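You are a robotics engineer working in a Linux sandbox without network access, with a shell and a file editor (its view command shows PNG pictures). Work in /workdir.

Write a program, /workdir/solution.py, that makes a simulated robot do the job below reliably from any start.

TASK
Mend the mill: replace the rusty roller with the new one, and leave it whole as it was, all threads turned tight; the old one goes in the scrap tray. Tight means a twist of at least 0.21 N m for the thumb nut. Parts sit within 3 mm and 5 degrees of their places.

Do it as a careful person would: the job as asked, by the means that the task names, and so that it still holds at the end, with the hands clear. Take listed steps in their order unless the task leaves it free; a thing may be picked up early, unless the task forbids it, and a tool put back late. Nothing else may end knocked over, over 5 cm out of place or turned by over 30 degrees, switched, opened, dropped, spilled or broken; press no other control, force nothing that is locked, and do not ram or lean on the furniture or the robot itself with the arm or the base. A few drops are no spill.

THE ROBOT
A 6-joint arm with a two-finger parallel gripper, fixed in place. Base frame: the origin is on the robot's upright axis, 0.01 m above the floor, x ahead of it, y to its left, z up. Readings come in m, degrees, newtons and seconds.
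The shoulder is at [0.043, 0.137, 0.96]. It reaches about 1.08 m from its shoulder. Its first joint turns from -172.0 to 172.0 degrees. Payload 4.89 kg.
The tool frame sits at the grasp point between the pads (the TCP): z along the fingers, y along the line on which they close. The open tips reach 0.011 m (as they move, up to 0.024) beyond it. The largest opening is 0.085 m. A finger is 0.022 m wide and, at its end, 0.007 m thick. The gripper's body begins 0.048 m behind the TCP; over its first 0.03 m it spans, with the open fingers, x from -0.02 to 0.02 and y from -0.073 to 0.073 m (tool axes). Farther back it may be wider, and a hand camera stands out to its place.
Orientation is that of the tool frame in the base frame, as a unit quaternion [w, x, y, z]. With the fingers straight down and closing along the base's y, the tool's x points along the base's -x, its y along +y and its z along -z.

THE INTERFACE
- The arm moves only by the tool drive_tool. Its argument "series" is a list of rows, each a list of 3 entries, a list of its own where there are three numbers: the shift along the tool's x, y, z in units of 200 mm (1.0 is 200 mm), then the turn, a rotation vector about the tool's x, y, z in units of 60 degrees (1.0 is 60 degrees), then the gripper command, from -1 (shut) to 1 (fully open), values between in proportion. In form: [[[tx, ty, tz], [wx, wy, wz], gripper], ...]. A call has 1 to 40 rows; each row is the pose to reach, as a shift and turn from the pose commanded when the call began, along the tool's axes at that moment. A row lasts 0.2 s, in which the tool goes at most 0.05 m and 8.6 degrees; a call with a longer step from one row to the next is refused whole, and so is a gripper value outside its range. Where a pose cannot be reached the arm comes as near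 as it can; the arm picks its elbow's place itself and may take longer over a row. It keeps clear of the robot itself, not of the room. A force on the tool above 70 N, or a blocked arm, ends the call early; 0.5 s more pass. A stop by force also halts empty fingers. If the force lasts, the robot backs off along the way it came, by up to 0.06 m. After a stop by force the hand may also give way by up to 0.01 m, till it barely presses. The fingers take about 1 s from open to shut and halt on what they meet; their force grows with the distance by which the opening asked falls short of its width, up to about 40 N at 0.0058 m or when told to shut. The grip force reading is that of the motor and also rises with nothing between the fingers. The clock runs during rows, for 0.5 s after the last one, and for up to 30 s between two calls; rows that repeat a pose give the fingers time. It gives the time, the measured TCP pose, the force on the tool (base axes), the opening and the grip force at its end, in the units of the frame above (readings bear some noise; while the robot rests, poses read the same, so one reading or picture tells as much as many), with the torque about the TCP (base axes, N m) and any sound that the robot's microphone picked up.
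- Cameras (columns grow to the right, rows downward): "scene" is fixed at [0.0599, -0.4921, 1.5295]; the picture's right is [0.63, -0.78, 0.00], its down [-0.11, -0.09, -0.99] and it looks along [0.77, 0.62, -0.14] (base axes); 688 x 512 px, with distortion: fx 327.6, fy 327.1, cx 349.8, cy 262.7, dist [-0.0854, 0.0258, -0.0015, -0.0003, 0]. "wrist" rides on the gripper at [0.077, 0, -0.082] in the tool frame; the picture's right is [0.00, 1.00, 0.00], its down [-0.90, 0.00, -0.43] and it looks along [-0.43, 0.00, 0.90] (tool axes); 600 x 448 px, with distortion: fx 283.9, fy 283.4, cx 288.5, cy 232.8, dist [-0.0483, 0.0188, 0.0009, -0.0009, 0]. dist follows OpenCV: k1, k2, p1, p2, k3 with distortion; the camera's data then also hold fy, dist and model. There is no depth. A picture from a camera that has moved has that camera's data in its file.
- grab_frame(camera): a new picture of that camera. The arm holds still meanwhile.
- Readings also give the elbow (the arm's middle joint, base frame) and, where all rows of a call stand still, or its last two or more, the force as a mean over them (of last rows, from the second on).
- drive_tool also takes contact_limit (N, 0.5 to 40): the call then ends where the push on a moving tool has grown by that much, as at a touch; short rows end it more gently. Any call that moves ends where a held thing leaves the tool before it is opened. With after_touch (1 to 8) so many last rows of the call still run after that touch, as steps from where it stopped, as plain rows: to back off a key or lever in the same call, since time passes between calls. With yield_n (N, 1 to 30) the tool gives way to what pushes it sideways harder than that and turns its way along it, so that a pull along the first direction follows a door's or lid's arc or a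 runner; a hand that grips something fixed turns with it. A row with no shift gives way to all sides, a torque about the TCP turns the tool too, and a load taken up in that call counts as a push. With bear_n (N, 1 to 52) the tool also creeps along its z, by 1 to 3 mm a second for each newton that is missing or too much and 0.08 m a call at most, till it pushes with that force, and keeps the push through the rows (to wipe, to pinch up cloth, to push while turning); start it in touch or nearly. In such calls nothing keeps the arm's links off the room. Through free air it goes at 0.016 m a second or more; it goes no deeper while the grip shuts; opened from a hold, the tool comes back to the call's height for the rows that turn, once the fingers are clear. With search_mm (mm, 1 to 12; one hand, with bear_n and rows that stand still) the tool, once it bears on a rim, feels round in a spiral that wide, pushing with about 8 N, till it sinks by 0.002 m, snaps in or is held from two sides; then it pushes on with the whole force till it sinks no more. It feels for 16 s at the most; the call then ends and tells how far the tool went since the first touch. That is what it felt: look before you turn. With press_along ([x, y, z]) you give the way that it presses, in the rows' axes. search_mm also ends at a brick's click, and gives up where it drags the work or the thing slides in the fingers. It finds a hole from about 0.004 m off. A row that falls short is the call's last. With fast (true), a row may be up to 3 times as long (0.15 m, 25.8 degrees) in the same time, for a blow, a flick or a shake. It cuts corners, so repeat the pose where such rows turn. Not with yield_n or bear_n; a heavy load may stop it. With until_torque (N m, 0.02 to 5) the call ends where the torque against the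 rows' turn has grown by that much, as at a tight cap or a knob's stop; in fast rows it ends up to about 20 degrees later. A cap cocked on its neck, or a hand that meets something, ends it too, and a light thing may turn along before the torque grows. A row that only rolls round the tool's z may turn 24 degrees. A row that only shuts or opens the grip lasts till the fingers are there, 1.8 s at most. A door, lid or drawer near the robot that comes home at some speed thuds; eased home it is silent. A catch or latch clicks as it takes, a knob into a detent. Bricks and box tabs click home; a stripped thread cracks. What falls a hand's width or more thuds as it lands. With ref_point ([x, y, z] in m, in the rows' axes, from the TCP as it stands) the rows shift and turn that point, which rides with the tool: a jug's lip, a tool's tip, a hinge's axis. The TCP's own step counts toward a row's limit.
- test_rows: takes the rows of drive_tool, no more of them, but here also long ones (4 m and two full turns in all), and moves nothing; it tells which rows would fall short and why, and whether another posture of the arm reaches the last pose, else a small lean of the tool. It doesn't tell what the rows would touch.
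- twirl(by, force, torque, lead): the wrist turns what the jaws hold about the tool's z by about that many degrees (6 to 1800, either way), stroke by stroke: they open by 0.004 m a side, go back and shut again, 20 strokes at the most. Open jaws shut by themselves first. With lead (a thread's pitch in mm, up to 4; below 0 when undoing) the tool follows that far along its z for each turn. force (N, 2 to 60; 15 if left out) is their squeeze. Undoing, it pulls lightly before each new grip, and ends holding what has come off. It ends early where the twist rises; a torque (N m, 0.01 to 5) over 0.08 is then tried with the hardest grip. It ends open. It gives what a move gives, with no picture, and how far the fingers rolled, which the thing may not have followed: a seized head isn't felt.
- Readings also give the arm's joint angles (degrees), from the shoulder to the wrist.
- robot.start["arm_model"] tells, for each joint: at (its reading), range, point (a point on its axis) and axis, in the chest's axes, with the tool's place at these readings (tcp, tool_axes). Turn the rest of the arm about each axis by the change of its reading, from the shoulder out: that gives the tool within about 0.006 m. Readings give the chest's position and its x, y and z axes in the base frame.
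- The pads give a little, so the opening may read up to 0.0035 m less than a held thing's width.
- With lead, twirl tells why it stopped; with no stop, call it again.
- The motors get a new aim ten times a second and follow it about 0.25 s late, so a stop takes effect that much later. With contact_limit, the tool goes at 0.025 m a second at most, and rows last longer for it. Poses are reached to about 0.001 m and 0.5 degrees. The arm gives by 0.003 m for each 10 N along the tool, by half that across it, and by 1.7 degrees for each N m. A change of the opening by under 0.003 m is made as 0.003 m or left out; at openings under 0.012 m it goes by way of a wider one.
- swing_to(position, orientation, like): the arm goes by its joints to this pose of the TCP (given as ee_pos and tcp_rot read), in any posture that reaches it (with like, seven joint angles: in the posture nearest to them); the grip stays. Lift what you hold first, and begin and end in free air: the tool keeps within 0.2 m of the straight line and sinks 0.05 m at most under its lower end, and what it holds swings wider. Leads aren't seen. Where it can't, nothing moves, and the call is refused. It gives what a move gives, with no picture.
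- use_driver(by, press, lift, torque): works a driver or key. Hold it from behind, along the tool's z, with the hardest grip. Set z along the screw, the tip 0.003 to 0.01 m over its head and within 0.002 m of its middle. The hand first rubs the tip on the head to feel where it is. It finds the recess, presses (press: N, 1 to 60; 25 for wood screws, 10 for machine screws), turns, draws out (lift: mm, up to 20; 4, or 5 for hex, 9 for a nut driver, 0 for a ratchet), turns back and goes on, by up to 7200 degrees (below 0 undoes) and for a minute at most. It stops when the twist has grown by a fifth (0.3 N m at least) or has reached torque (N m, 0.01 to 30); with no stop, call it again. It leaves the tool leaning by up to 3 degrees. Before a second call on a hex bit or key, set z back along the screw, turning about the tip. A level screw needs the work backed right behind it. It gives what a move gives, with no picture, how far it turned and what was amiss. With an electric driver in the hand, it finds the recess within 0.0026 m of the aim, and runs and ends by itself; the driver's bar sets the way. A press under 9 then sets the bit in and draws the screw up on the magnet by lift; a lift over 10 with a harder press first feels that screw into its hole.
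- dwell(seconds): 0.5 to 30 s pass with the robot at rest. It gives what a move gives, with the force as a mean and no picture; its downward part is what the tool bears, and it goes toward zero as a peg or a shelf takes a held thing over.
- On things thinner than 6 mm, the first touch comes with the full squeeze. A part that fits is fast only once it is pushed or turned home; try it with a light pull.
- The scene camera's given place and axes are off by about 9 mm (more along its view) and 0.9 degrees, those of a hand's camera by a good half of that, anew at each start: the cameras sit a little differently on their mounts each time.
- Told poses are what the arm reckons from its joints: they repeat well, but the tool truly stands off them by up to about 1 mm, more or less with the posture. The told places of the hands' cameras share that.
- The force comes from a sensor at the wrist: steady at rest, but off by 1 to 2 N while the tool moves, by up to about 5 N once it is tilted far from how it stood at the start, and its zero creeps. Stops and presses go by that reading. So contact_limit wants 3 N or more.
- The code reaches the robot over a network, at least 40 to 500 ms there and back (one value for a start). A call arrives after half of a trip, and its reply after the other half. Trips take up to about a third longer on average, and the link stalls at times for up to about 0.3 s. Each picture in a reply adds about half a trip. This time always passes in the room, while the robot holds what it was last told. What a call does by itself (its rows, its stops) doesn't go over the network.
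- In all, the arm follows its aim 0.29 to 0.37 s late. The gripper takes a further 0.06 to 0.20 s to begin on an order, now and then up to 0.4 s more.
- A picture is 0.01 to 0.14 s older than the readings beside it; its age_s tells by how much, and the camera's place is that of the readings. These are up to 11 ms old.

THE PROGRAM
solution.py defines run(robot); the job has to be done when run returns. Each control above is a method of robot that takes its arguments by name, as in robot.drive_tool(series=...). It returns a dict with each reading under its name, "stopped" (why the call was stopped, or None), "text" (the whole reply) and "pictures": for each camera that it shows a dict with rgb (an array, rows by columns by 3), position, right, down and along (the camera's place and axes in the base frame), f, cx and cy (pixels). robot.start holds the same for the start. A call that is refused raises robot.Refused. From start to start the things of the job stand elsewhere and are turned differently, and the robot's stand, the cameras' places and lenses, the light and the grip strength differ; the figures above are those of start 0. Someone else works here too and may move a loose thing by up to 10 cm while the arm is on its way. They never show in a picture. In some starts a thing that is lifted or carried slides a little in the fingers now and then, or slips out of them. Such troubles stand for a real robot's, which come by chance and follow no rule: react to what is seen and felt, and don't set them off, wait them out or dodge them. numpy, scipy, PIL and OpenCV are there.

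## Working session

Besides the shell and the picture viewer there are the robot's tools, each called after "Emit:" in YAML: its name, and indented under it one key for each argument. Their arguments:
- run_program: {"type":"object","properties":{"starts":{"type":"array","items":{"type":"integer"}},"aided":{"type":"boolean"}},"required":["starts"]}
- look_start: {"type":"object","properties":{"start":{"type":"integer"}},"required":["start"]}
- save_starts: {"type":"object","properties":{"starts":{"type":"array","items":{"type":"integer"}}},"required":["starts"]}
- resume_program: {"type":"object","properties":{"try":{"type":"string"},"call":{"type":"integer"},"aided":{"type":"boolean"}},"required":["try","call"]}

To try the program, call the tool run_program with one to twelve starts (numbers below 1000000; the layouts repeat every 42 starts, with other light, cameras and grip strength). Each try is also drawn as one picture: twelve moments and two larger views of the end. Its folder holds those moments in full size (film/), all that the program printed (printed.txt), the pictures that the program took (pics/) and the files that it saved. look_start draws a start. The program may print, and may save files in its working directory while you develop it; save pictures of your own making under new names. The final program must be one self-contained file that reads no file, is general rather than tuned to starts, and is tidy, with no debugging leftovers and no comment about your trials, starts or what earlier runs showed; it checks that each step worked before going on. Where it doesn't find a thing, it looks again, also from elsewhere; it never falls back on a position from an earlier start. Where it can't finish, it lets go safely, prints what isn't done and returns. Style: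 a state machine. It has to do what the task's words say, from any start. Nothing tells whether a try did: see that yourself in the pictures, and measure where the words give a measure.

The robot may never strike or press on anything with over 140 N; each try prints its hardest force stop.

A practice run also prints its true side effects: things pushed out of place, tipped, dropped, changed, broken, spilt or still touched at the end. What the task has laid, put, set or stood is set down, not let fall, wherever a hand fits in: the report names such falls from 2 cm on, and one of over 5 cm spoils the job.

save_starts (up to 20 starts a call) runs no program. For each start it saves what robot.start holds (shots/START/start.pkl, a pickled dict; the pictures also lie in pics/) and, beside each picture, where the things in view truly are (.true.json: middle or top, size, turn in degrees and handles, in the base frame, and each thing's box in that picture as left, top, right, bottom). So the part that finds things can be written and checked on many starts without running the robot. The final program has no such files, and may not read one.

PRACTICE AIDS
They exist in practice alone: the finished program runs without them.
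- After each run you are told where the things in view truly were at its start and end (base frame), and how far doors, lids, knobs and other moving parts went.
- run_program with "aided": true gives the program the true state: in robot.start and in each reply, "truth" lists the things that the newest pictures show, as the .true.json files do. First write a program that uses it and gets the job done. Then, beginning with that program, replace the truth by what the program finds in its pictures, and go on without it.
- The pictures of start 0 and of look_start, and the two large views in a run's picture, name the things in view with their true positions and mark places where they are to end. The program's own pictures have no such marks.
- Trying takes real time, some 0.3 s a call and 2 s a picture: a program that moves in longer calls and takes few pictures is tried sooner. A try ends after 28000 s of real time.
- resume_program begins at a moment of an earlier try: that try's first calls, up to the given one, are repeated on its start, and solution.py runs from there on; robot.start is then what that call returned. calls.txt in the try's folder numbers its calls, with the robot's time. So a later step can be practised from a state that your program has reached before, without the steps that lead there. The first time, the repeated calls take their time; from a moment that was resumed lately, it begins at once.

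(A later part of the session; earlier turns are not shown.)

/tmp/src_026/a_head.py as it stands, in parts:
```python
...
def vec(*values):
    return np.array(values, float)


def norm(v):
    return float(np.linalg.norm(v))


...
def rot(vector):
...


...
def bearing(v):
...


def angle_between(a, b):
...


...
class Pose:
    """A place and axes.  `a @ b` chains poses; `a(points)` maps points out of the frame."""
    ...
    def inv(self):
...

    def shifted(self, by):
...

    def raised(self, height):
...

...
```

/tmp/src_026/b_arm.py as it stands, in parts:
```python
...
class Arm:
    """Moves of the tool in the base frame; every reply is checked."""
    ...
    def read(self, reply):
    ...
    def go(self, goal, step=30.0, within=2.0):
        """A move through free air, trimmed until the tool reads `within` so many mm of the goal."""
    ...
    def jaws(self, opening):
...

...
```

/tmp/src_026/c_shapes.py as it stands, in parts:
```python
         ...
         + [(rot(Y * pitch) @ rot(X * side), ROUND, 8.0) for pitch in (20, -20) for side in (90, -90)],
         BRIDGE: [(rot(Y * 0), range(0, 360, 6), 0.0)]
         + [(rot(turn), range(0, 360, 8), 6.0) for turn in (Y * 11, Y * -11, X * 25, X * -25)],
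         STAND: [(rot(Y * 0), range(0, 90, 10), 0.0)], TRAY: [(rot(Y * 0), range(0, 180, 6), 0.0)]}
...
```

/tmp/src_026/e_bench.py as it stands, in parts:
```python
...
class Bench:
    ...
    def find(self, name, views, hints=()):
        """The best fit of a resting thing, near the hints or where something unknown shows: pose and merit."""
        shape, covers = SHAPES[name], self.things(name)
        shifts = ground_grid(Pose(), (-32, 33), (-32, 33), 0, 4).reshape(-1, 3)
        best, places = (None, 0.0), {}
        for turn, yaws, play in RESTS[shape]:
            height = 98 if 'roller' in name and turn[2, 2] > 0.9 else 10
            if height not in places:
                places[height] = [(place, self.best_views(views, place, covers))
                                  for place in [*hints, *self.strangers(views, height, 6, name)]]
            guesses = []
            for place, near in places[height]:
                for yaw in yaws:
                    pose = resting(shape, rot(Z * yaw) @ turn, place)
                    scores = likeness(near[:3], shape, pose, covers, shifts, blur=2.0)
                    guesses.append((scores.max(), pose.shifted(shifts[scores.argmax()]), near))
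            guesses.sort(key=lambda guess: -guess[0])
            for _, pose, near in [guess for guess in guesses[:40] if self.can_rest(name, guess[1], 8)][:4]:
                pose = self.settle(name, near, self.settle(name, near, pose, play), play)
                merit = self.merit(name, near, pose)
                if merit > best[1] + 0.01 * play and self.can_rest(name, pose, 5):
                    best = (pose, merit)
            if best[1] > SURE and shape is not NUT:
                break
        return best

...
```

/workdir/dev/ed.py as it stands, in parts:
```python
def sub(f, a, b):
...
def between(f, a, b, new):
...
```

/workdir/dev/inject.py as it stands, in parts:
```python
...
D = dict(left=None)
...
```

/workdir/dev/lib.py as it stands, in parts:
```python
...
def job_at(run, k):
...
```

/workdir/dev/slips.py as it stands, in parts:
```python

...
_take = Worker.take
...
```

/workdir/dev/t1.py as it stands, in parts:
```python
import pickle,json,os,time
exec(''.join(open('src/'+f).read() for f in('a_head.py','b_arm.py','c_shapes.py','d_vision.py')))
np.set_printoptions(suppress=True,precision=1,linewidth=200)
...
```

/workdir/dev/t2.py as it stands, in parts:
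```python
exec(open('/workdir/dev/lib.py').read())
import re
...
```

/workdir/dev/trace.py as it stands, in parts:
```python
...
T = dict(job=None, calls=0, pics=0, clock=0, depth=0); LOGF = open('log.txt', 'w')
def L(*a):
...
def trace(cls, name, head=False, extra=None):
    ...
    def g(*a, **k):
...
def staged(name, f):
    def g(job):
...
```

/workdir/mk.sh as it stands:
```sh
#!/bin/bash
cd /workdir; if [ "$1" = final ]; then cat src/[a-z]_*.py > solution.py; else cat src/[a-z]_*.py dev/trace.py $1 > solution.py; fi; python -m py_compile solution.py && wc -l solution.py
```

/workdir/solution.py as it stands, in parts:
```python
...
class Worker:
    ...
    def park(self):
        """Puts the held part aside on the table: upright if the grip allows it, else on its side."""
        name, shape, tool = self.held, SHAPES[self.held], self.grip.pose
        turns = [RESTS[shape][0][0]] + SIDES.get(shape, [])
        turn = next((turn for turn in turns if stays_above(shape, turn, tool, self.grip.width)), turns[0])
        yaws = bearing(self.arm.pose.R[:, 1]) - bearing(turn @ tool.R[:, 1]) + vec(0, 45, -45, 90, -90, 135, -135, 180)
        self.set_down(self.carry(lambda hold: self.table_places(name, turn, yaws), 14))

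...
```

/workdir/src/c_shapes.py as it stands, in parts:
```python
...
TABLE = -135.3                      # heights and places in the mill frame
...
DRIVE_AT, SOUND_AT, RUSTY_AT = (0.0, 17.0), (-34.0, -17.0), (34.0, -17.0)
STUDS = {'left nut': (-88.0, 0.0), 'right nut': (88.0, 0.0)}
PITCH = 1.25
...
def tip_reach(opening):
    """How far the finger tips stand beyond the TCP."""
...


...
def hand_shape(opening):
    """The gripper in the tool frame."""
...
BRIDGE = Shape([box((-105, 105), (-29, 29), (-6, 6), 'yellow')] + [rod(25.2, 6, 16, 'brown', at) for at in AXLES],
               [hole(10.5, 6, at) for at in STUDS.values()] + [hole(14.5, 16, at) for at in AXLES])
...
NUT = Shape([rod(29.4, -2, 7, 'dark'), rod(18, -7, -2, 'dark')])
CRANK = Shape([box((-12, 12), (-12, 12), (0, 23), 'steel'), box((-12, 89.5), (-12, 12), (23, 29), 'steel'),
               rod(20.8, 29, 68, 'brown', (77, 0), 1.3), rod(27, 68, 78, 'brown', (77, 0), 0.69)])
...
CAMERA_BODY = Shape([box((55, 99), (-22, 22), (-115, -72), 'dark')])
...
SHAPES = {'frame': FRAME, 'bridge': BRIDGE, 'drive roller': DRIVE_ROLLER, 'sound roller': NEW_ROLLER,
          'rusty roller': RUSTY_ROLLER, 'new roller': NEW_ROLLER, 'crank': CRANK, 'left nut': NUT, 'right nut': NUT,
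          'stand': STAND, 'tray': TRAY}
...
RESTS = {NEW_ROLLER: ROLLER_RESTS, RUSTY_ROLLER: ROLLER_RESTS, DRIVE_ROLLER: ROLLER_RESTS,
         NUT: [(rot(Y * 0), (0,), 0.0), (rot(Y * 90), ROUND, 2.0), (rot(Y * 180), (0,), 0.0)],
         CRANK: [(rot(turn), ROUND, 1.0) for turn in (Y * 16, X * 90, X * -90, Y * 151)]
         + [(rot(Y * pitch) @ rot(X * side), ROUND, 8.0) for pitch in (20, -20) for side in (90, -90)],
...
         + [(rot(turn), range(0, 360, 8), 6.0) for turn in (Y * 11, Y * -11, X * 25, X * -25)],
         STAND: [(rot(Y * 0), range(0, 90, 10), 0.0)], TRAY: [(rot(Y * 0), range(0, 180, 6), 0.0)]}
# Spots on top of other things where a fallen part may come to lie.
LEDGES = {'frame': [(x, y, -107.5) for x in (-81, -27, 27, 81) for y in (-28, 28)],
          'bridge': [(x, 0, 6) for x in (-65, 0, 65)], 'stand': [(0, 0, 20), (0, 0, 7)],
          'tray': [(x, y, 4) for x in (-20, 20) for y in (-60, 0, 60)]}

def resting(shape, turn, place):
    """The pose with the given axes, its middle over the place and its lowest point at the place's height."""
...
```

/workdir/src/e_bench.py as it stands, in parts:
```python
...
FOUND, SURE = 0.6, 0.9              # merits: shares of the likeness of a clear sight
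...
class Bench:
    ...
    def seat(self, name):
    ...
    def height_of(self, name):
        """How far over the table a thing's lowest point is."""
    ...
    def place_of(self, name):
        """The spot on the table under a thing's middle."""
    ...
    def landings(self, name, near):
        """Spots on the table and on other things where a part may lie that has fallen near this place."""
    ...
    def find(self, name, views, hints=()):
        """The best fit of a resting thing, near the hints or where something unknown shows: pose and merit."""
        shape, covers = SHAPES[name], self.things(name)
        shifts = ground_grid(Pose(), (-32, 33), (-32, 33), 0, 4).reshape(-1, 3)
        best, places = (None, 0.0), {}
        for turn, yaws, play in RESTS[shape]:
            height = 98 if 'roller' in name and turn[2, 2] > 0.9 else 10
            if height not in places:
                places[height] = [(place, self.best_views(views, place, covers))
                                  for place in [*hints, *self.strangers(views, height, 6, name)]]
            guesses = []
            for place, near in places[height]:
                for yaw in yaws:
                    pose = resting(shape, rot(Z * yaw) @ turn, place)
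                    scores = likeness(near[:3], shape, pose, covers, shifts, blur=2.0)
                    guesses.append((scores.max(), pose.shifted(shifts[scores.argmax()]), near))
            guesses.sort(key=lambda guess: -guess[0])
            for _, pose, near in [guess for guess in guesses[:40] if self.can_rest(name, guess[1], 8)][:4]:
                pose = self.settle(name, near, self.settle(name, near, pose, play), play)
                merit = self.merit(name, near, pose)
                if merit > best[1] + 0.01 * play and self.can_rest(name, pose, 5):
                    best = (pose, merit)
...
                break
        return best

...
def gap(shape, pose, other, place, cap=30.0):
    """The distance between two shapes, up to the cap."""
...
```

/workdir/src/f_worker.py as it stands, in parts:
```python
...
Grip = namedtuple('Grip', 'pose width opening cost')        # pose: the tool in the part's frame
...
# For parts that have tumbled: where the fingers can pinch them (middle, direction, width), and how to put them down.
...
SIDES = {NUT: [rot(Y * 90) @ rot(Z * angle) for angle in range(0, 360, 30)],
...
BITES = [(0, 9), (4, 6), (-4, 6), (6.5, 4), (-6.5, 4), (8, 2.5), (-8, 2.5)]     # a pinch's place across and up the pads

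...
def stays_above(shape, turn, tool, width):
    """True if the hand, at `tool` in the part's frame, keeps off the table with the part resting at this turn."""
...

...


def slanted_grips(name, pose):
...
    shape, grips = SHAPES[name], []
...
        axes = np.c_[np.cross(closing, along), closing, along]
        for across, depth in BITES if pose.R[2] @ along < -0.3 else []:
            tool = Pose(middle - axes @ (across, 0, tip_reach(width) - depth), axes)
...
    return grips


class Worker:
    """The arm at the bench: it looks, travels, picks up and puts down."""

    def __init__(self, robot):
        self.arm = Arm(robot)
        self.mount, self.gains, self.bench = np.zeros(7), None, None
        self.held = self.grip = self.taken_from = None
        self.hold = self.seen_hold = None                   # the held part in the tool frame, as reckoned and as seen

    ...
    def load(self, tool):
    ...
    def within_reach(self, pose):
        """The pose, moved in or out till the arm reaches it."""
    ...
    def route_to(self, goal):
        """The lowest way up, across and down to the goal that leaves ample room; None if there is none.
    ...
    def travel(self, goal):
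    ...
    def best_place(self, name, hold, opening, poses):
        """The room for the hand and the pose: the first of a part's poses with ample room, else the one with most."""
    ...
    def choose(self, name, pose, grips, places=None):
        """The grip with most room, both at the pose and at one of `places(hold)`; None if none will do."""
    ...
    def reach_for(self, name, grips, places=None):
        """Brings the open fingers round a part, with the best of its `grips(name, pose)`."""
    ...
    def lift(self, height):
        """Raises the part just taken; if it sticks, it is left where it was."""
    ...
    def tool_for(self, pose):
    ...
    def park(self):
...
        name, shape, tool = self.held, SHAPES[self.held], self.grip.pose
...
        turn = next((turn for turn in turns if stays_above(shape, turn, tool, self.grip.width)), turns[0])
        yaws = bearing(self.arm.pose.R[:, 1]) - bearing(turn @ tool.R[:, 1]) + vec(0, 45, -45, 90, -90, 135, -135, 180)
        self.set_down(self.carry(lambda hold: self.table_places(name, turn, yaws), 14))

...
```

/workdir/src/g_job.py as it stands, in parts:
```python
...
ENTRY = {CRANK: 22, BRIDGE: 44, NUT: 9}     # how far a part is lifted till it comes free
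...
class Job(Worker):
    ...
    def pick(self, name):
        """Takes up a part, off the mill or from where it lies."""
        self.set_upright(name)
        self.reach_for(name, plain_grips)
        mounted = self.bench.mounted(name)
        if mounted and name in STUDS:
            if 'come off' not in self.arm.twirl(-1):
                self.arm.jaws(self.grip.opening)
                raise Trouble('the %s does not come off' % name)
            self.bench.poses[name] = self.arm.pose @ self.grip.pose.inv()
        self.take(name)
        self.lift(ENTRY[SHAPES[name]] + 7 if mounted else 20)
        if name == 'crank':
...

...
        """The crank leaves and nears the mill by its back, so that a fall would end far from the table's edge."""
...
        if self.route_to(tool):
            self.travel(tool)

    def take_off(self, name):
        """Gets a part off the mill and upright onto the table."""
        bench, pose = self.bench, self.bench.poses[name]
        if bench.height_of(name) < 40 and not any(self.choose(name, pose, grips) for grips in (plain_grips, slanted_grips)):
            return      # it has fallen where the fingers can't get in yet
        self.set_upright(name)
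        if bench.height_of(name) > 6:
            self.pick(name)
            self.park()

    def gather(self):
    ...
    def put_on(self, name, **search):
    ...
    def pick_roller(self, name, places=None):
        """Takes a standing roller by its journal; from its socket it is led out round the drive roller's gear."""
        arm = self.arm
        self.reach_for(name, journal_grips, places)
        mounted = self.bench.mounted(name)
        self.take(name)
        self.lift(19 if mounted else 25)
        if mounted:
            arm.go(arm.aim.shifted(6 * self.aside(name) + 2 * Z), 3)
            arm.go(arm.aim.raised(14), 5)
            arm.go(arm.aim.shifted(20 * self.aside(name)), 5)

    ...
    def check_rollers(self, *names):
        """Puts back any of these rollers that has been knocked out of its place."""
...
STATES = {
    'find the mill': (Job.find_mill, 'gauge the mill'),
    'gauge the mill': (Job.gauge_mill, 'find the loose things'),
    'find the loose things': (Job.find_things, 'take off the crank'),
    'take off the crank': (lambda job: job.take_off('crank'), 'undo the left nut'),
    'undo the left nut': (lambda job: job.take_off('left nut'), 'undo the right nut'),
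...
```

```bash
cd /workdir && cp -r src /tmp/src_026 && cat > /tmp/e1.py <<'EOF'
exec(open('/workdir/dev/ed.py').read())
sub('c_shapes.py', """         BRIDGE: [(rot(Y * 0), range(0, 360, 6), 0.0)]
""", """         BRIDGE: [(rot(Y * tilt), range(0, 360, 6), 0.0) for tilt in (0, 180, 90, -90)]
""")
sub('e_bench.py', "if best[1] > SURE and shape is not NUT:", "if best[1] > SURE and 'roller' in name:")
between('f_worker.py', "PINCHES = {", "BITES =", """PINCHES = {NUT: [(Z * 2.5, rot(Z * angle)[:, 0], 29.2) for angle in range(0, 180, 30)],
           CRANK: [(vec(77, 0, 62), X, 26), (Z * 16, Y, 24), (vec(38, 0, 26), Z, 6)],
           BRIDGE: [(X * x, Y, 58) for x in (0, -17, 17)]}
SIDES = {NUT: [rot(Y * 90) @ rot(Z * angle) for angle in range(0, 360, 30)],
         CRANK: [rot(X * 90), rot(X * -90)], BRIDGE: [rot(Y * 90), rot(Y * -90)]}
""")
between('f_worker.py', "def slanted_grips", "class Worker", '''def ways_to_rest(shape, pose):
    """Turns for putting down a part that is taken at this pose, with their costs: upright, on a side, as it lies."""
    return [(RESTS[shape][0][0], 0)] + [(side, 20) for side in SIDES[shape] if pose.tilt > 110] + [(pose.R, 40)]


def slanted_grips(name, pose):
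    """Grips on a tumbled part; the nearer to upright it can be put down, the less they cost."""
    shape, grips = SHAPES[name], []
    for (middle, way, width), side, angle in product(PINCHES[shape], (1, -1), range(0, 360, 10)):
        closing, along = side * way, rot(way * angle) @ (X if way[2] else Z)
        axes = np.c_[np.cross(closing, along), closing, along]
        for across, depth in BITES if pose.R[2] @ along < -0.3 else []:
            tool = Pose(middle - axes @ (across, 0, tip_reach(width) - depth), axes)
            if (stays_above(shape, pose.R, tool, width) and gap(hand_shape(width + 16), tool, shape, Pose(), 5) > 3
                    and gap(CAMERA_BODY, tool, shape, Pose(), 12) > 10):
                cost = next(cost for turn, cost in ways_to_rest(shape, pose) if stays_above(shape, turn, tool, width))
                grips.append(Grip(tool, width, width + 16, cost + 9 - depth + angle_between(pose.R @ along, -Z) / 30))
    return grips


''')
between('f_worker.py', '''        """Puts the held part aside on the table: upright if''', "        yaws = bearing(self.arm.pose.R[:, 1])", '''        """Puts the held part aside on the table, as near to upright as the grip allows."""
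        name, shape, tool = self.held, SHAPES[self.held], self.grip.pose
        turns = [turn for turn, _ in ways_to_rest(shape, self.taken_from)]
        turn = next((turn for turn in turns if stays_above(shape, turn, tool, self.grip.width)), turns[0])
''')
sub('g_job.py', """        self.lift(ENTRY[SHAPES[name]] + 7 if mounted else 20)
""", """        self.lift(ENTRY[SHAPES[name]] + 7 if mounted else 20)
        if name == 'crank':
            self.pass_behind()

    def pass_behind(self):
        \"\"\"The crank leaves and nears the mill by its back, so that a fall would end far from the table's edge.\"\"\"
        pose = self.bench.seat('crank').raised(ENTRY[CRANK] + 9).shifted(self.bench.mill.R @ Y * 95)
        tool = self.within_reach(self.tool_for(pose))
        if self.route_to(tool):
            self.travel(tool)
""")
EOF
python /tmp/e1.py && cat > dev/t3.py <<'EOF'
exec(open('/workdir/dev/lib.py').read())
def show(j, name):
    b = j.bench; pose = b.poses[name]; q = b.mill.inv() @ pose
    print(name, q.p, 'yaw %.0f tilt %.0f r %.0f' % (q.yaw, q.tilt, norm((pose.p - j.arm.kin.origin)[:2])))
    t = time.time(); gs = slanted_grips(name, pose); t1 = time.time(); g = j.choose(name, pose, slanted_grips)
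    print(' grips', len(gs), '%.1fs %.1fs' % (t1 - t, time.time() - t1), g and ('cost %.1f width %s slant %.0f room %.1f' % (g.cost, g.width, angle_between((pose @ g.pose).axis, -Z), j.best_place(name, g.pose.inv(), g.opening, [pose])[0])))
    return g
j, v = job_at('026_start12', 86); print({n: (j.bench.mill.inv() @ p).p.round() for n, p in j.bench.poses.items() if n not in j.bench.seated}); show(j, 'left nut')
j, v = job_at('026_start17', 101); show(j, 'crank')
for run, ks in (('026_start11', (23, 24, 25, 26)), ('026_start16', (25, 26, 27, 28))):
    j, v = job_at(run, ks[-1]); vs = [load(run, k) for k in ks]; b = j.bench
    t = time.time(); pose, m = b.find('bridge', vs[:2], b.landings('bridge', b.place_of('bridge'))); print('find', m, time.time() - t)
    b.poses['bridge'] = pose; g = show(j, 'bridge')
    if g:
        turn = next(t for t, c in ways_to_rest(BRIDGE, pose) if stays_above(BRIDGE, t, g.pose, g.width))
        b.poses['bridge'] = resting(BRIDGE, b.mill.R @ turn, b.mill([-280, -40, TABLE])); show(j, 'bridge')
EOF
python dev/t3.py
```

```text
{'tray': array([ 338.,   33., -135.]), 'stand': array([ 226.,  -30., -135.]), 'crank': array([  47.,  142., -131.]), 'right nut': array([ 180.,   70., -128.]), 'rusty roller': array([ 331.,   79., -111.]), 'left nut': array([-117.,   92., -127.])}
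left nut [-117.13   92.2  -127.09] yaw -137 tilt 178 r 802
 grips 102 0.2s 0.1s cost 46.6 width 29.2 slant 2 room 12.0
crank [ -53.82  247.84 -121.91] yaw -152 tilt 91 r 953
 grips 199 0.2s 0.1s cost 40.0 width 26 slant 1 room 12.0
find 1.1852498054504395 144.16429781913757
bridge [ -15.57 -168.39 -119.3 ] yaw 35 tilt 180 r 661
 grips 398 0.2s 0.1s cost 21.0 width 58 slant 30 room 12.0
bridge [-285.   -40.   -30.3] yaw 0 tilt 90 r 842
 grips 207 0.2s 0.2s cost 7.5 width 58 slant 30 room 12.0
find 1.2080374956130981 154.36022973060608
bridge [ -57.81 -154.99 -119.3 ] yaw -32 tilt 180 r 617
 grips 398 0.1s 0.2s cost 21.0 width 58 slant 30 room 12.0
bridge [-285.   -40.   -30.3] yaw -0 tilt 90 r 763
 grips 207 0.2s 0.2s cost 7.5 width 58 slant 30 room 12.0
```

```bash
cd /workdir && cat > /tmp/e2.py <<'EOF'
exec(open('/workdir/dev/ed.py').read())
sub('c_shapes.py', """         BRIDGE: [(rot(Y * tilt), range(0, 360, 6), 0.0) for tilt in (0, 180, 90, -90)]
""", """         BRIDGE: [(rot(Y * tilt), range(0, 360, step), 0.0) for tilt, step in ((0, 6), (180, 6), (90, 15), (-90, 15))]
""")
sub('c_shapes.py', """LEDGES = {'frame': [(x, y, -107.5) for x in (-81, -27, 27, 81) for y in (-28, 28)],
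""", """LEDGES = {'frame': [(x, y, -107.5) for x in (-81, -27, 27, 81) for y in (-28, 28)]
          + [(x, 0, z) for x in (-55, 0, 55) for z in (4, 17)],
""")
sub('g_job.py', """        if name == 'crank':
            self.pass_behind()
""", """        if mounted:
            self.pass_behind()
""")
sub('g_job.py', """        if self.route_to(tool):
            self.travel(tool)
""", """        if self.held == 'crank' and self.route_to(tool):
            self.travel(tool)
""")
sub('g_job.py', """        self.pick(name)
        seat, entry =""", """        self.pick(name)
        self.pass_behind()
        seat, entry =""")
sub('f_worker.py', "self.mount, self.gains, self.bench = np.zeros(7), None, None", "self.mount, self.gains, self.bench, self.views = np.zeros(7), None, None, []")
EOF
python /tmp/e2.py; ls shots | tr '\n' ' '; cat dev/drop.py | head -30; awk 'length > 120 {print FILENAME": "FNR": "length}' src/*.py; grep -h "twirl (1" runs/026_start4/log.txt runs/026_start20/log.txt | cut -c1-220; W=140 ./lg '026_*' '.' | grep -A4 'seat the bushes' | grep -c touch
```

```text
0 1 10 102 106 108 11 110 12 13 14 15 16 17 18 19 2 20 21 22 23 24 25 26 27 28 29 3 30 31 32 33 34 35 36 37 38 39 4 40 41 42 43 5 52 6 60 64 66 68 7 8 9 94 
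def run(robot):
    robot = Spy(robot); job = Job(robot); random.seed(str(robot.start['pictures']['wrist']['f']) + str(robot.start['ee_pos']))
    for s in ('find the mill', 'gauge the mill', 'find the loose things'): STATES[s][0](job)
    b = job.bench
    for name in ('crank', 'left nut', 'right nut', 'bridge', 'rusty roller'):
        try:
            job.pick_roller(name) if 'roller' in name else job.pick(name)
            D['left'] = random.randrange(0, {'crank': 22, 'bridge': 32, 'rusty roller': 20}.get(name, 17))
            job.put_aside(); D['left'] = None
        except Slipped:
            last = job.arm.pose @ job.hold; job.held = None; job.arm.held_width = 0
            b.poses[name] = resting(SHAPES[name], last.R, vec(*last(SHAPES[name].middle)[:2], b.floor))
            try:
                job.arm.go(job.within_reach(job.arm.pose.at_height(b.mill.p[2] + 160))); job.arm.jaws(85)
                c, t = true_place(job, name)
                if c is None: L('TRUE', name, 'lost'); continue
                L('TRUE', name, b.mill.inv()(c), 'yaw', round(t['yaw'] - b.mill.yaw), 'tilt', t['tilt'], 'views', T['pics'] + 1)
                if c[2] < b.floor - 20: continue
                R = rot(Z * t['yaw']) @ (rot(Y * 90) if 'roller' in name and t['tilt'] > 40 else np.eye(3))
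                b.poses[name] = Pose(c - R @ SHAPES[name].middle, R)
                v = job.two_views(name, c, nearest=260); job.two_views(name, c, v, 260)
            except Trouble as e: L('!!', e)
        except Trouble as e:
            L('!!', name, e); break
src/b_arm.py: 88: 121
src/d_vision.py: 175: 121
src/e_bench.py: 62: 121
src/e_bench.py: 83: 122
src/e_bench.py: 114: 125
src/e_bench.py: 181: 121
src/f_worker.py: 414: 126
src/g_job.py: 82: 121
src/g_job.py: 134: 124
src/g_job.py: 149: 122
src/g_job.py: 281: 125
 438 1283s p69   twirl (1,) 3 @[-88.2   0.4  35.3] y-65.9 t0.4 F[ 0.1 -0.2 -0.9] w44.4 stopped: the twist at the wrist rose to the torque asked for
 488 1506s p77   twirl (1,) 3 @[87.6 -0.  32. ] y-110.0 t0.4 F[ 0.5 -0.1 -0.6] w44.0 stopped: the twist at the wrist rose to the torque asked for
 535 1460s p88   twirl (1,) 3 @[-87.    0.5  34.6] y-151.2 t0.6 F[ 0.1  1.1 -0.7] w44.1 stopped: the twist at the wrist rose to the torque asked for
 589 1696s p96   twirl (1,) 3 @[88.1  0.2 31.3] y157.5 t0.7 F[ 0.1 -0.5 -0.3] w44.1 stopped: the twist at the wrist rose to the torque asked for
0
```

```bash
cd /workdir && for d in runs/02[3-6]_*; do grep -h "twirl" $d/log.txt 2>/dev/null | sed -E 's/ +/ /g; s/.*twirl \((-?1),\) ([0-9]) @\[ ?([-0-9.]+) ([-0-9.]+) ([-0-9.]+) ?\].*/\1:\2:\5/' | tr '\n' ' '; echo $d; done | grep ':' ; W=170 ./lg '026_start4' '.' | sed -n '/tighten the left/,/seat the bushes/p' | grep -E 'touch|twirl|merit (left|right) nut 2|sits'; ls runs/026_start4 | grep -v '^v'; grep -n twirl runs/026_start4/calls.txt | cut -c1-250
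```

```text
-1:4:43.2 -1:3:45.1 1:3:33.4 1:3:33. runs/023_start134
-1:3:43.5 -1:4:43. 1:3:30.3 1:3:30.7 runs/023_start136
-1:3:44.8 -1:3:44. 1:3:32.3 1:3:30.9 runs/023_start144
-1:3:44.9 -1:3:45.1 1:3:32.4 1:3:33. runs/023_start147
-1:3:44.5 -1:3:46.8 runs/023_start148
-1:3:44.3 -1:3:46.7 1:3:32.6 1:3:34.2 runs/023_start152
-1:3:44.6 -1:3:44.8 1:3:32.5 1:3:30.6 runs/023_start153
-1:3:43.9 -1:4:45.2 1:3:33. 1:3:33. runs/023_start162
-1:3:43.4 -1:3:45.8 1:3:34.9 1:3:33.1 runs/023_start167
-1:3:44.1 -1:3:43.5 runs/025_start0
-1:4:43.4 -1:3:45.9 runs/025_start1
-1:3:44. -1:4:43.5 runs/025_start12
-1:3:45.6 -1:3:43.4 runs/025_start14
-1:3:43.9 -1:4:44.2 runs/025_start15
-1:3:43.6 -1:3:44.2 runs/025_start2
-1:4:44.4 -1:3:44.2 runs/025_start3
-1:3:43.9 -1:3:43.7 runs/025_start5
-1:3:45.3 -1:3:46.2 runs/025_start7
-1:3:44. -1:3:47. runs/025_start9
-1:3:43.3 -1:3:46.6 runs/026_start11
-1:3:44. -1:4:44. runs/026_start12
-1:3:44.3 -1:3:45.2 1:3:32.6 1:3:32.3 runs/026_start147
-1:4:44.3 -1:3:43.9 runs/026_start16
-1:3:43.3 -1:3:44. 1:3:30.4 1:3:34.2 runs/026_start17
-1:4:43.2 -1:3:45.1 1:3:31.5 1:3:31.4 runs/026_start19
-1:4:44.2 -1:3:46.1 1:3:34.6 1:3:31.3 runs/026_start20
-1:3:44.9 -1:4:44.7 1:3:35.3 1:3:32. runs/026_start4
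399 p65 merit left nut 2 [-79.8 130. -128.3] y143.1 t0.0 0.66
428 p69 touch [-88.1 0.1 38.3] y-96.0 t0.5 short 7.9 F [0.6 -0.4 -0.1]
438 p69 twirl (1,) 3 @[-88.2 0.4 35.3] y-65.9 t0.4 F[0.1 -0.2 -0.9] w44.4 stopped: the twist at the wrist rose to the torque asked for
447 p71 merit left nut 2 [-88. 0. 12.9] y7.0 t0.9 0.87
447 p71 sits left nut -> True 
453 p73 merit right nut 2 [180. 69.5 -128.3] y143.8 t0.0 0.98
478 p77 touch [88.6 0.4 37.8] y27.9 t2.7 short 8.3 F [0.4 -0.2 0.]
488 p77 twirl (1,) 3 @[87.6 -0. 32.] y-110.0 t0.4 F[0.5 -0.1 -0.6] w44.0 stopped: the twist at the wrist rose to the torque asked for
497 p79 merit right nut 2 [87.8 -0.1 12.8] y-4.6 t1.2 0.77
497 p79 sits right nut -> True 
calls.txt
film
film.png
log.txt
pics
printed.txt
solution.py
85:85 228.2 s twirl
86:86 292.3 s twirl
87:87 353.8 s twirl
118:118 461.6 s twirl
119:119 525.8 s twirl
120:120 589.8 s twirl
121:121 608.1 s twirl
436:436 1179.3 s twirl
437:437 1245.7 s twirl
438:438 1283.1 s twirl
486:486 1416.2 s twirl
487:487 1480.5 s twirl
488:488 1505.7 s twirl
```

```bash
cd /workdir && python - <<'EOF'
import pickle, glob, os
t = {round(float(pickle.load(open(f,'rb'))['pictures']['wrist']['f']),3) + round(float(pickle.load(open(f,'rb'))['pictures']['wrist']['cx']),3) * 1000: int(f.split('/')[1]) for f in glob.glob('shots/*/start.pkl')}
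print(len(t))
open('dev/which.py','w').write("\nWHICH = %r\ndef which(robot):\n    p = robot.start['pictures']['wrist']; return WHICH.get(round(float(p['f']), 3) + round(float(p['cx']), 3) * 1000)\n" % t)
EOF
cat > dev/b27.py <<'EOF'

# ---- batch 27: bridge drops at set distances, tightness check
PLAN = {6: (12, 100), 13: (25, 140), 23: (45, 180), 25: (70, 18), 28: (100, 35), 29: (130, 60), 30: (160, 85)}
_drive2 = Arm.drive
def drive2_(self, poses, **o):
    j = T['job']
    if D.get('at') and j.held == 'bridge' and not o:
        ds = [norm(((p @ j.hold).p - j.bench.mill.p)[:2]) - D['at'] for p in [self.aim] + poses]
        if min(ds) < 0 < max(ds): D['left'] = int(np.argmin(np.abs(ds[1:]))); D['at'] = None
    return _drive2(self, poses, **o)
Arm.drive = drive2_
def arm_drop(d):
    def f(job): D['at'] = d
    return f
def breakaway(job):
    a = job.arm
    for name in STUDS:
        job.reach_for(name, plain_grips); a.jaws(0); out = []
        for k in range(12):
            r = a.robot.drive_tool(series=[[[0, 0, 0], [0, 0, (-1.0 if k else 0) / 60], -1]] * 3); out.append(r['torque'][2])
        L('TORQUE', name, out); a.read(r); a.aim = a.pose; a.jaws(45); a.go(a.pose.raised(45), 8)
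_run2 = run
def run(robot):
    global P_DROP
    s = which(robot)
    if s in PLAN:
        P_DROP = 0
        STATES['undo the right nut'] = (STATES['undo the right nut'][0], 'a1'); STATES['a1'] = (arm_drop(PLAN[s][0]), 'take off the bridge')
        STATES['take off the bridge'] = (STATES['take off the bridge'][0], 'a2'); STATES['a2'] = (arm_drop(PLAN[s][1]), 'put on the bridge')
        STATES['put on the bridge'] = (staged('put on', lambda job: (job.bench.height_of('bridge') < 40 and job.check_rollers('drive roller', 'sound roller', 'rusty roller'), job.put_on('bridge', pace=1.0))), 'tighten the left nut')
        STATES['put on the crank'] = (STATES['put on the crank'][0], 'withdraw')
    if s == 4:
        P_DROP = 0; STATES['withdraw'] = (breakaway, None)
    _run2(robot)
trace(Bench, 'bush_rise')
EOF
./mk.sh "dev/which.py dev/inject.py dev/slips.py dev/b27.py"
```

```text
1
2037 solution.py
```

Emit:
run_program:
  starts: [11,16,12,17,4,6,13,23,25,28,29,30]
  aided: true

```text
start 11: the simulator could not run this start; take another

start 16: the simulator could not run this start; take another

start 12: the program ran to its end; ended at 3241 s after 1497 calls; force stops 0; side effects: none; picture: runs/027_start12/film.png
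truly, at the start (base frame, m): drive roller middle [0.5, 0.559, 0.835], turned -26.0 degrees; roller middle [0.452, 0.556, 0.824], turned -41.0 degrees; roller middle [0.577, 0.402, 0.809], turned 38.0 degrees; bridge plate middle [0.489, 0.546, 0.876], turned -41.0 degrees; bronze bush middle [0.452, 0.556, 0.881], turned -41.0 degrees; bronze bush middle [0.503, 0.511, 0.881], turned -41.0 degrees; mill crank middle [0.482, 0.523, 0.93], turned -116.0 degrees; thumb nut middle [0.423, 0.605, 0.889], turned -41.0 degrees; thumb nut middle [0.555, 0.488, 0.889], turned -41.0 degrees; rusty roller middle [0.503, 0.511, 0.824], turned -41.0 degrees; scrap tray top [0.764, 0.347, 0.745], turned -26.0 degrees
truly, at the end (base frame, m): drive roller middle [0.5, 0.559, 0.835], turned -26.0 degrees; roller middle [0.452, 0.556, 0.824], turned -41.0 degrees; roller middle [0.503, 0.512, 0.824], turned 110.0 degrees; bridge plate middle [0.489, 0.547, 0.876], turned -41.0 degrees; bronze bush middle [0.5, 0.559, 0.882], turned -41.0 degrees; bronze bush middle [0.452, 0.556, 0.882], turned -41.0 degrees; bronze bush middle [0.503, 0.512, 0.882], turned -41.0 degrees; mill crank middle [0.575, 0.644, 0.772], turned 154.0 degrees; thumb nut middle [0.414, 0.729, 0.757], turned -83.0 degrees; thumb nut middle [0.67, 0.48, 0.748], turned 179.0 degrees; rusty roller middle [0.76, 0.332, 0.77], turned 150.0 degrees; scrap tray top [0.764, 0.347, 0.745], turned -26.0 degrees
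Trouble in "undo the right nut": it slipped out of the fingers
Trouble in "tighten the left nut": dropped
Trouble in "tighten the left nut": the hand has no room at the left nut
Trouble in "tighten the left nut": the hand has no room at the left nut
Trouble in "tighten the left nut": the hand has no room at the left nut
Not done: tighten the left nut; tighten the right nut; seat the bushes; put on the crank; check the tray; withdraw

start 17: the program ran to its end; ended at 5064 s after 1805 calls; force stops 0; side effects: none; picture: runs/027_start17/film.png
truly, at the start (base frame, m): drive roller middle [0.561, 0.518, 0.837], turned -30.0 degrees; roller middle [0.513, 0.518, 0.826], turned -45.0 degrees; roller middle [0.59, 0.35, 0.811], turned 52.0 degrees; bridge plate middle [0.549, 0.506, 0.878], turned -45.0 degrees; bronze bush middle [0.561, 0.518, 0.883], turned -45.0 degrees; bronze bush middle [0.513, 0.518, 0.883], turned -45.0 degrees; bronze bush middle [0.561, 0.47, 0.883], turned -45.0 degrees; mill crank middle [0.541, 0.483, 0.932], turned -120.0 degrees; thumb nut middle [0.486, 0.568, 0.891], turned -45.0 degrees; thumb nut middle [0.612, 0.444, 0.891], turned -45.0 degrees; rusty roller middle [0.561, 0.47, 0.826], turned -45.0 degrees; scrap tray top [0.873, 0.248, 0.747], turned -72.0 degrees
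truly, at the end (base frame, m): drive roller middle [0.561, 0.518, 0.837], turned -30.0 degrees; roller middle [0.513, 0.518, 0.826], turned -45.0 degrees; roller middle [0.561, 0.47, 0.826], turned 137.0 degrees; bridge plate middle [0.549, 0.506, 0.878], turned -44.0 degrees; bronze bush middle [0.561, 0.518, 0.883], turned -44.0 degrees; bronze bush middle [0.513, 0.518, 0.883], turned -44.0 degrees; bronze bush middle [0.561, 0.47, 0.883], turned -44.0 degrees; mill crank middle [0.711, 0.5, 0.756], turned 85.0 degrees; thumb nut middle [0.486, 0.568, 0.891], turned 176.0 degrees; thumb nut middle [0.612, 0.444, 0.891], turned 35.0 degrees; rusty roller middle [0.859, 0.239, 0.772], turned 110.0 degrees; scrap tray top [0.873, 0.248, 0.747], turned -72.0 degrees
Trouble in "take off the crank": dropped
Trouble in "draw the rusty roller": dropped
Trouble in "fit the new roller": dropped
Trouble in "put on the crank": the hand has no room at the crank
Trouble in "put on the crank": the hand has no room at the crank
Trouble in "put on the crank": the hand has no room at the crank
Trouble in "put on the crank": the hand has no room at the crank
Not done: put on the crank; check the tray; withdraw

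start 4: the program ran to its end; ended at 1753 s after 558 calls; force stops 0; side effects: none; picture: runs/027_start4/film.png
truly, at the start (base frame, m): drive roller middle [0.474, -0.624, 0.83], turned -161.0 degrees; roller middle [0.505, -0.588, 0.819], turned -176.0 degrees; roller middle [0.275, -0.526, 0.804], turned -177.0 degrees; bridge plate middle [0.473, -0.607, 0.871], turned -176.0 degrees; bronze bush middle [0.474, -0.624, 0.876], turned -176.0 degrees; bronze bush middle [0.505, -0.588, 0.876], turned -176.0 degrees; bronze bush middle [0.438, -0.592, 0.876], turned -176.0 degrees; mill crank middle [0.461, -0.585, 0.925], turned 109.0 degrees; thumb nut middle [0.56, -0.601, 0.884], turned -176.0 degrees; thumb nut middle [0.385, -0.613, 0.884], turned -176.0 degrees; rusty roller middle [0.438, -0.592, 0.819], turned -176.0 degrees; scrap tray top [0.114, -0.715, 0.74], turned -155.0 degrees
truly, at the end (base frame, m): drive roller middle [0.474, -0.624, 0.83], turned -161.0 degrees; roller middle [0.505, -0.588, 0.819], turned -176.0 degrees; roller middle [0.437, -0.593, 0.819], turned 93.0 degrees; bridge plate middle [0.472, -0.607, 0.871], turned -176.0 degrees; bronze bush middle [0.473, -0.624, 0.876], turned -176.0 degrees; bronze bush middle [0.505, -0.588, 0.876], turned -176.0 degrees; bronze bush middle [0.437, -0.592, 0.876], turned -176.0 degrees; mill crank middle [0.46, -0.585, 0.925], turned 109.0 degrees; thumb nut middle [0.56, -0.601, 0.884], turned -105.0 degrees; thumb nut middle [0.385, -0.613, 0.884], turned -52.0 degrees; rusty roller middle [0.106, -0.701, 0.764], turned 41.0 degrees; scrap tray top [0.114, -0.715, 0.74], turned -155.0 degrees

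start 6: the simulator could not run this start; take another

start 13: the simulator could not run this start; take another

start 23: the program ran to its end; ended at 4388 s after 1882 calls; force stops 0; side effects: none; picture: runs/027_start23/film.png
truly, at the start (base frame, m): drive roller middle [0.238, 0.702, 0.84], turned 10.0 degrees; roller middle [0.201, 0.671, 0.829], turned -5.0 degrees; roller middle [0.382, 0.573, 0.814], turned -100.0 degrees; bridge plate middle [0.236, 0.685, 0.881], turned -5.0 degrees; bronze bush middle [0.238, 0.702, 0.886], turned -5.0 degrees; bronze bush middle [0.201, 0.671, 0.886], turned -5.0 degrees; bronze bush middle [0.268, 0.664, 0.886], turned -5.0 degrees; mill crank middle [0.244, 0.661, 0.935], turned -80.0 degrees; thumb nut middle [0.148, 0.693, 0.894], turned -5.0 degrees; thumb nut middle [0.324, 0.676, 0.894], turned -5.0 degrees; rusty roller middle [0.268, 0.664, 0.829], turned -5.0 degrees; scrap tray top [0.589, 0.672, 0.75], turned 34.0 degrees
truly, at the end (base frame, m): drive roller middle [0.238, 0.701, 0.84], turned 10.0 degrees; roller middle [0.2, 0.671, 0.829], turned -5.0 degrees; roller middle [0.269, 0.665, 0.829], turned -6.0 degrees; bridge plate middle [0.236, 0.685, 0.881], turned -5.0 degrees; bronze bush middle [0.237, 0.702, 0.886], turned -5.0 degrees; bronze bush middle [0.2, 0.671, 0.886], turned -5.0 degrees; bronze bush middle [0.268, 0.665, 0.886], turned -5.0 degrees; mill crank middle [0.228, 0.815, 0.776], turned -170.0 degrees; thumb nut middle [0.064, 0.77, 0.761], turned 60.0 degrees; thumb nut middle [0.465, 0.691, 0.753], turned 164.0 degrees; rusty roller middle [0.585, 0.675, 0.775], turned -148.0 degrees; scrap tray top [0.589, 0.672, 0.75], turned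 34.0 degrees
Trouble in "undo the left nut": dropped
Trouble in "undo the right nut": dropped
Trouble in "take off the bridge": dropped
Trouble in "tighten the left nut": the hand has no room at the left nut
Trouble in "tighten the left nut": the hand has no room at the left nut
Trouble in "tighten the left nut": the hand has no room at the left nut
Trouble in "tighten the left nut": the hand has no room at the left nut
Not done: tighten the left nut; tighten the right nut; seat the bushes; put on the crank; check the tray; withdraw

start 25: the program ran to its end; ended at 5353 s after 1152 calls; force stops 0; side effects: none; picture: runs/027_start25/film.png
truly, at the start (base frame, m): drive roller middle [0.11, 0.723, 0.824], turned 8.0 degrees; roller middle [0.072, 0.693, 0.813], turned -7.0 degrees; roller middle [0.279, 0.566, 0.798], turned 121.0 degrees; bridge plate middle [0.108, 0.706, 0.866], turned -7.0 degrees; bronze bush middle [0.072, 0.693, 0.871], turned -7.0 degrees; bronze bush middle [0.14, 0.685, 0.871], turned -7.0 degrees; mill crank middle [0.116, 0.682, 0.919], turned -82.0 degrees; thumb nut middle [0.021, 0.716, 0.879], turned -7.0 degrees; thumb nut middle [0.195, 0.696, 0.879], turned -7.0 degrees; rusty roller middle [0.14, 0.685, 0.813], turned -7.0 degrees; scrap tray top [0.515, 0.645, 0.735], turned 18.0 degrees
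truly, at the end (base frame, m): drive roller middle [0.11, 0.723, 0.824], turned 11.0 degrees; roller middle [0.072, 0.693, 0.813], turned -7.0 degrees; roller middle [0.14, 0.685, 0.813], turned -126.0 degrees; bridge plate middle [0.087, 0.586, 0.76], turned 19.0 degrees; bronze bush middle [0.089, 0.582, 0.777], turned 20.0 degrees; bronze bush middle [0.057, 0.568, 0.744], turned 20.0 degrees; bronze bush middle [0.122, 0.589, 0.743], turned 15.0 degrees; mill crank middle [-0.081, 0.799, 0.761], turned -80.0 degrees; thumb nut middle [0.064, 0.842, 0.738], turned 147.0 degrees; thumb nut middle [0.295, 0.755, 0.738], turned 132.0 degrees; rusty roller middle [0.518, 0.651, 0.759], turned -166.0 degrees; scrap tray top [0.515, 0.645, 0.735], turned 18.0 degrees
Trouble in "take off the crank": it slipped out of the fingers
Trouble in "take off the crank": it slipped out of the fingers
Trouble in "take off the bridge": dropped
Trouble in "take off the bridge": the bridge is not to be seen
Trouble in "draw the rusty roller": the bridge is not to be seen
Trouble in "draw the rusty roller": the bridge is not to be seen
Trouble in "draw the rusty roller": it slipped out of the fingers
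Trouble in "fit the new roller": it slipped out of the fingers
Trouble in "put on the bridge": the bridge is not to be seen
Trouble in "put on the bridge": the bridge is not to be seen
Trouble in "put on the bridge": the bridge is not to be seen
Trouble in "put on the bridge": the bridge is not to be seen
Not done: put on the bridge; tighten the left nut; tighten the right nut; seat the bushes; put on the crank; check the tray; withdraw

start 28: the program ran to its end; ended at 734 s after 224 calls; force stops 0; side effects: none; picture: runs/027_start28/film.png
truly, at the start (base frame, m): drive roller middle [0.622, 0.541, 0.837], turned -24.0 degrees; roller middle [0.574, 0.536, 0.827], turned -39.0 degrees; roller middle [0.68, 0.356, 0.812], turned 3.0 degrees; bridge plate middle [0.611, 0.528, 0.879], turned -39.0 degrees; bronze bush middle [0.622, 0.541, 0.884], turned -39.0 degrees; bronze bush middle [0.574, 0.536, 0.884], turned -39.0 degrees; bronze bush middle [0.627, 0.493, 0.884], turned -39.0 degrees; mill crank middle [0.605, 0.504, 0.933], turned -114.0 degrees; thumb nut middle [0.543, 0.583, 0.892], turned -39.0 degrees; thumb nut middle [0.679, 0.472, 0.892], turned -39.0 degrees; rusty roller middle [0.627, 0.493, 0.827], turned -39.0 degrees; scrap tray top [0.935, 0.253, 0.748], turned -39.0 degrees
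truly, at the end (base frame, m): 
Trouble in "undo the left nut": dropped
Trouble in "undo the left nut": the left nut does not come away
Trouble in "undo the left nut": the left nut does not come away
Trouble in "undo the left nut": the left nut does not come away
Not done: undo the left nut; undo the right nut; take off the bridge; clear the tray; draw the rusty roller; scrap the rusty roller; gather the parts; fit the new roller; put on the bridge; tighten the left nut; tighten the right nut; seat the bushes; put on the crank; check the tray; withdraw

start 29: the simulator could not run this start; take another

start 30: the simulator could not run this start; take another
```

```bash
cd /workdir; ls -d runs/027*; for s in 11 16 6 13 29 30; do echo "## $s"; ls runs/027_start$s 2>/dev/null | grep -v '^v' | tr '\n' ' '; tail -2 runs/027_start$s/log.txt 2>/dev/null | cut -c1-200; done; for s in 130 132 139; do ls runs/023_start$s | head -3; done; ls -ld --time-style=full-iso runs/027* | cut -c30-; free -m; df -h /workdir /tmp | cat; du -sh runs; head -c 300 dev/which.py
```

```text
runs/027_start11
runs/027_start12
runs/027_start13
runs/027_start16
runs/027_start17
runs/027_start23
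runs/027_start25
runs/027_start28
runs/027_start29
runs/027_start30
runs/027_start4
runs/027_start6
## 11
log.txt pics printed.txt solution.py   36   82s p12   find tray [11] -> ([ 365.9  -27.5 -135.3] y-178.6 t0.0 1.07)  (11s cpu)
  36   82s p12   find stand [11] -> ([ 225.1  -30.5 -135.3] y89.8 t0.0 1.07)  (2s cpu)
## 16
log.txt pics printed.txt solution.py   40   82s p14   find tray [11] -> ([ 363.8   41.9 -135.3] y26.7 t0.0 1.07)  (12s cpu)
  40   82s p14   find stand [11] -> ([ 225.2  -30.4 -135.3] y-0.1 t0.0 1.10)  (2s cpu)
## 6
log.txt pics printed.txt solution.py   39   80s p12   find tray [11] -> ([ 378.8  -55.9 -135.3] y14.7 t0.0 1.07)  (11s cpu)
  39   80s p12   find stand [11] -> ([ 224.8  -30.5 -135.3] y90.0 t0.0 1.02)  (2s cpu)
## 13
log.txt pics printed.txt solution.py   37   84s p12   find tray [11] -> ([ 310.9   38.6 -135.3] y22.2 t0.0 1.07)  (12s cpu)
  37   84s p12   find stand [11] -> ([ 225.5  -30.4 -135.3] y-0.1 t0.0 1.08)  (2s cpu)
## 29
log.txt pics printed.txt solution.py   40   81s p14   find tray [11] -> ([ 318.8   58.7 -135.3] y-172.5 t0.0 1.05)  (12s cpu)
  40   81s p14   find stand [11] -> ([ 225.   -30.4 -135.3] y89.8 t0.0 1.08)  
## 30
log.txt pics printed.txt solution.py   36   76s p12   find tray [11] -> ([ 374.8   63.9 -135.3] y175.1 t0.0 0.98)  (12s cpu)
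  36   76s p12   find stand [11] -> ([ 225.1  -30.4 -135.3] y90.0 t0.0 1.03)  (2s cpu)
log.txt
pics
printed.txt
log.txt
pics
printed.txt
log.txt
pics
printed.txt
6 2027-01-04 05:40:15.475626623 +0000 runs/027_start11
8 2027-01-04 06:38:00.171792257 +0000 runs/027_start12
6 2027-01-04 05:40:13.903626548 +0000 runs/027_start13
6 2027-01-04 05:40:06.187626179 +0000 runs/027_start16
8 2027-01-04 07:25:51.811929540 +0000 runs/027_start17
8 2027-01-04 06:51:52.467832046 +0000 runs/027_start23
8 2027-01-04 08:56:48.012190380 +0000 runs/027_start25
6 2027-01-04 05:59:21.144385897 +0000 runs/027_start28
6 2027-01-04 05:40:00.643625914 +0000 runs/027_start29
6 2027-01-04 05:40:11.787626447 +0000 runs/027_start30
6 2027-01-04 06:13:43.287722609 +0000 runs/027_start4
6 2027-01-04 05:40:15.435626621 +0000 runs/027_start6
               total        used        free      shared  buff/cache   available
Mem:            3984         371        3103          13         745        3613
Swap:              0           0           0
Filesystem      Size  Used Avail Use% Mounted on
/dev/vda        252G  6.9G   75G   9% /
/dev/vda        252G  6.9G   75G   9% /
5.4G	runs

WHICH = {288783.9: 34}
def which(robot):
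    p = robot.start['pictures']['wrist']; return WHICH.get(round(float(p['f']), 3) + round(float(p['cx']), 3) * 1000)
```

```bash
cd /workdir && dmesg 2>/dev/null | grep -i -E 'killed process' | tail -4 | cut -c1-170; W=150 ./lg '027_start12' '.' | grep -B3 -A1 'left the'; W=140 ./lg '027_start12' 'DROP|TRUE|route|!!|find|choose' | sed -n '/DROP/,$p' | uniq -f2 | head -40
```

```text
122 p18 twirl (-1,) 3 @[87.6 -0.8 43.5] y42.9 t0.6 F[0.5 -0.1 -0.6] w29.3 stopped: it has come off its thread and is still held
124 p19 sight right nut False shift [0. 0. 0.1] turn [0. -0.1 -0.1] merit 0.47 w29.3
125 p19 route right nut [87 -1 42] [87 -1 42] [180 70 42] [180 70 23]
126 p19 ** ['heard: thud', 'stopped in row 10: the held thing left the tool; the commanded pose is now the measured on']
126 p19 !! Slipped('it slipped out of the fingers')
848 p174 DROP left nut [-179.4 70.1 -80.7] y40.5 t0.1
850 p174 !! Slipped('dropped')
852 p174 TRUE left nut unseen
865 p178 find left nut [2] [23] -> ([-219.6 71. -128.3] y-136.8 t0.0 0.84) (5s cpu)
871 p180 find left nut [4] [1] -> ([-219.1 70.9 -128.3] y-136.9 t0.0 0.80) (2s cpu)
871 p180 choose left nut [-219.1 70.9 -128.3] y-136.9 t0.0 . -> None 
877 p182 choose left nut [-219.3 70.7 -126.9] y-133.2 t0.6 . None -> grip(h90 l-0 o45) 
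889 p185 route left nut [-220 71 -102] [-220 71 -75] [-180 70 -75] [-180 70 -75]
911 p189 find left nut [2] [23] -> ([-180.6 69.2 -128.3] y-135.9 t0.0 0.92) (4s cpu)
917 p191 find left nut [4] [1] -> ([-180.5 69. -128.3] y-133.4 t0.0 0.89) 
917 p191 choose left nut [-180.5 69. -128.3] y-133.4 t0.0 . -> None 
923 p193 choose left nut [-180.6 69.4 -127.] y-133.6 t0.2 . None -> grip(h-90 l-0 o45) 
961 p200 find left nut [2] [23] -> ([-180.3 69.6 -128.3] y-138.6 t0.0 0.75) (4s cpu)
968 p202 find left nut [4] [1] -> ([-180.3 69.6 -128.3] y-138.5 t0.0 0.75) 
968 p202 choose left nut [-180.3 69.6 -128.3] y-138.5 t0.0 . -> None 
974 p204 choose left nut [-180. 69.7 -127.8] y-137.1 t1.2 . None -> grip(h-90 l-0 o45) 
1009 p211 find left nut [2] [23] -> ([-181. 70.1 -128.3] y-136.7 t0.0 0.80) (4s cpu)
1016 p213 find left nut [4] [1] -> ([-180.9 70. -128.3] y-136.4 t0.0 0.79) (2s cpu)
1016 p213 choose left nut [-180.9 70. -128.3] y-136.4 t0.0 . -> None 
1022 p215 choose left nut [-180.7 69.7 -127.8] y-134.3 t1.6 . None -> grip(h-90 l-0 o45) 
1061 p222 find left nut [2] [23] -> ([-180.3 70.6 -128.3] y-135.2 t0.0 0.77) (4s cpu)
1068 p224 find left nut [4] [1] -> ([-180.2 70.6 -128.3] y-133.0 t0.0 0.77) 
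1074 p226 choose left nut [-180. 70.7 -127.5] y-133.9 t0.7 . None -> None 
1074 p226 !! Trouble('the hand has no room at the left nut')
1074 p226 choose left nut [-180. 70.7 -127.5] y-133.9 t0.7 . -> None 
1080 p228 choose left nut [-180. 70.4 -127.1] y-135.9 t0.5 . None -> grip(h-90 l-0 o45) 
1117 p235 find left nut [2] [23] -> ([-180.1 70.1 -128.3] y-143.7 t0.0 0.84) (4s cpu)
1123 p237 find left nut [4] [1] -> ([-179.9 70.4 -128.3] y-145.9 t0.0 0.81) 
1123 p237 choose left nut [-179.9 70.4 -128.3] y-145.9 t0.0 . -> None 
1129 p239 choose left nut [-179.6 70.3 -127.8] y-149.0 t1.2 . None -> grip(h-90 l-0 o45) 
1168 p246 find left nut [2] [23] -> ([-181.4 70.5 -128.3] y-135.0 t0.0 0.78) (4s cpu)
1175 p248 find left nut [4] [1] -> ([-181.3 70.5 -128.3] y-145.2 t0.0 0.79) 
1175 p248 choose left nut [-181.3 70.5 -128.3] y-145.2 t0.0 . -> None 
1181 p250 choose left nut [-180.9 70.4 -127.3] y-148.0 t1.1 . None -> grip(h-90 l-0 o45) 
1223 p257 find left nut [2] [23] -> ([-180.2 69.9 -128.3] y-135.4 t0.0 0.80) (4s cpu)
1230 p259 find left nut [4] [1] -> ([-180. 69.7 -128.3] y-133.5 t0.0 0.78) 
1230 p259 choose left nut [-180. 69.7 -128.3] y-133.5 t0.0 . -> None 
1236 p261 choose left nut [-179.8 69.7 -127.6] y-130.4 t0.7 . None -> grip(h-90 l-0 o45) 
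1276 p268 find left nut [2] [23] -> ([-180.3 69.9 -128.3] y-143.2 t0.0 0.79) (4s cpu)
1283 p270 find left nut [4] [1] -> ([-180.1 69.9 -128.3] y-133.4 t0.0 0.79) 
```

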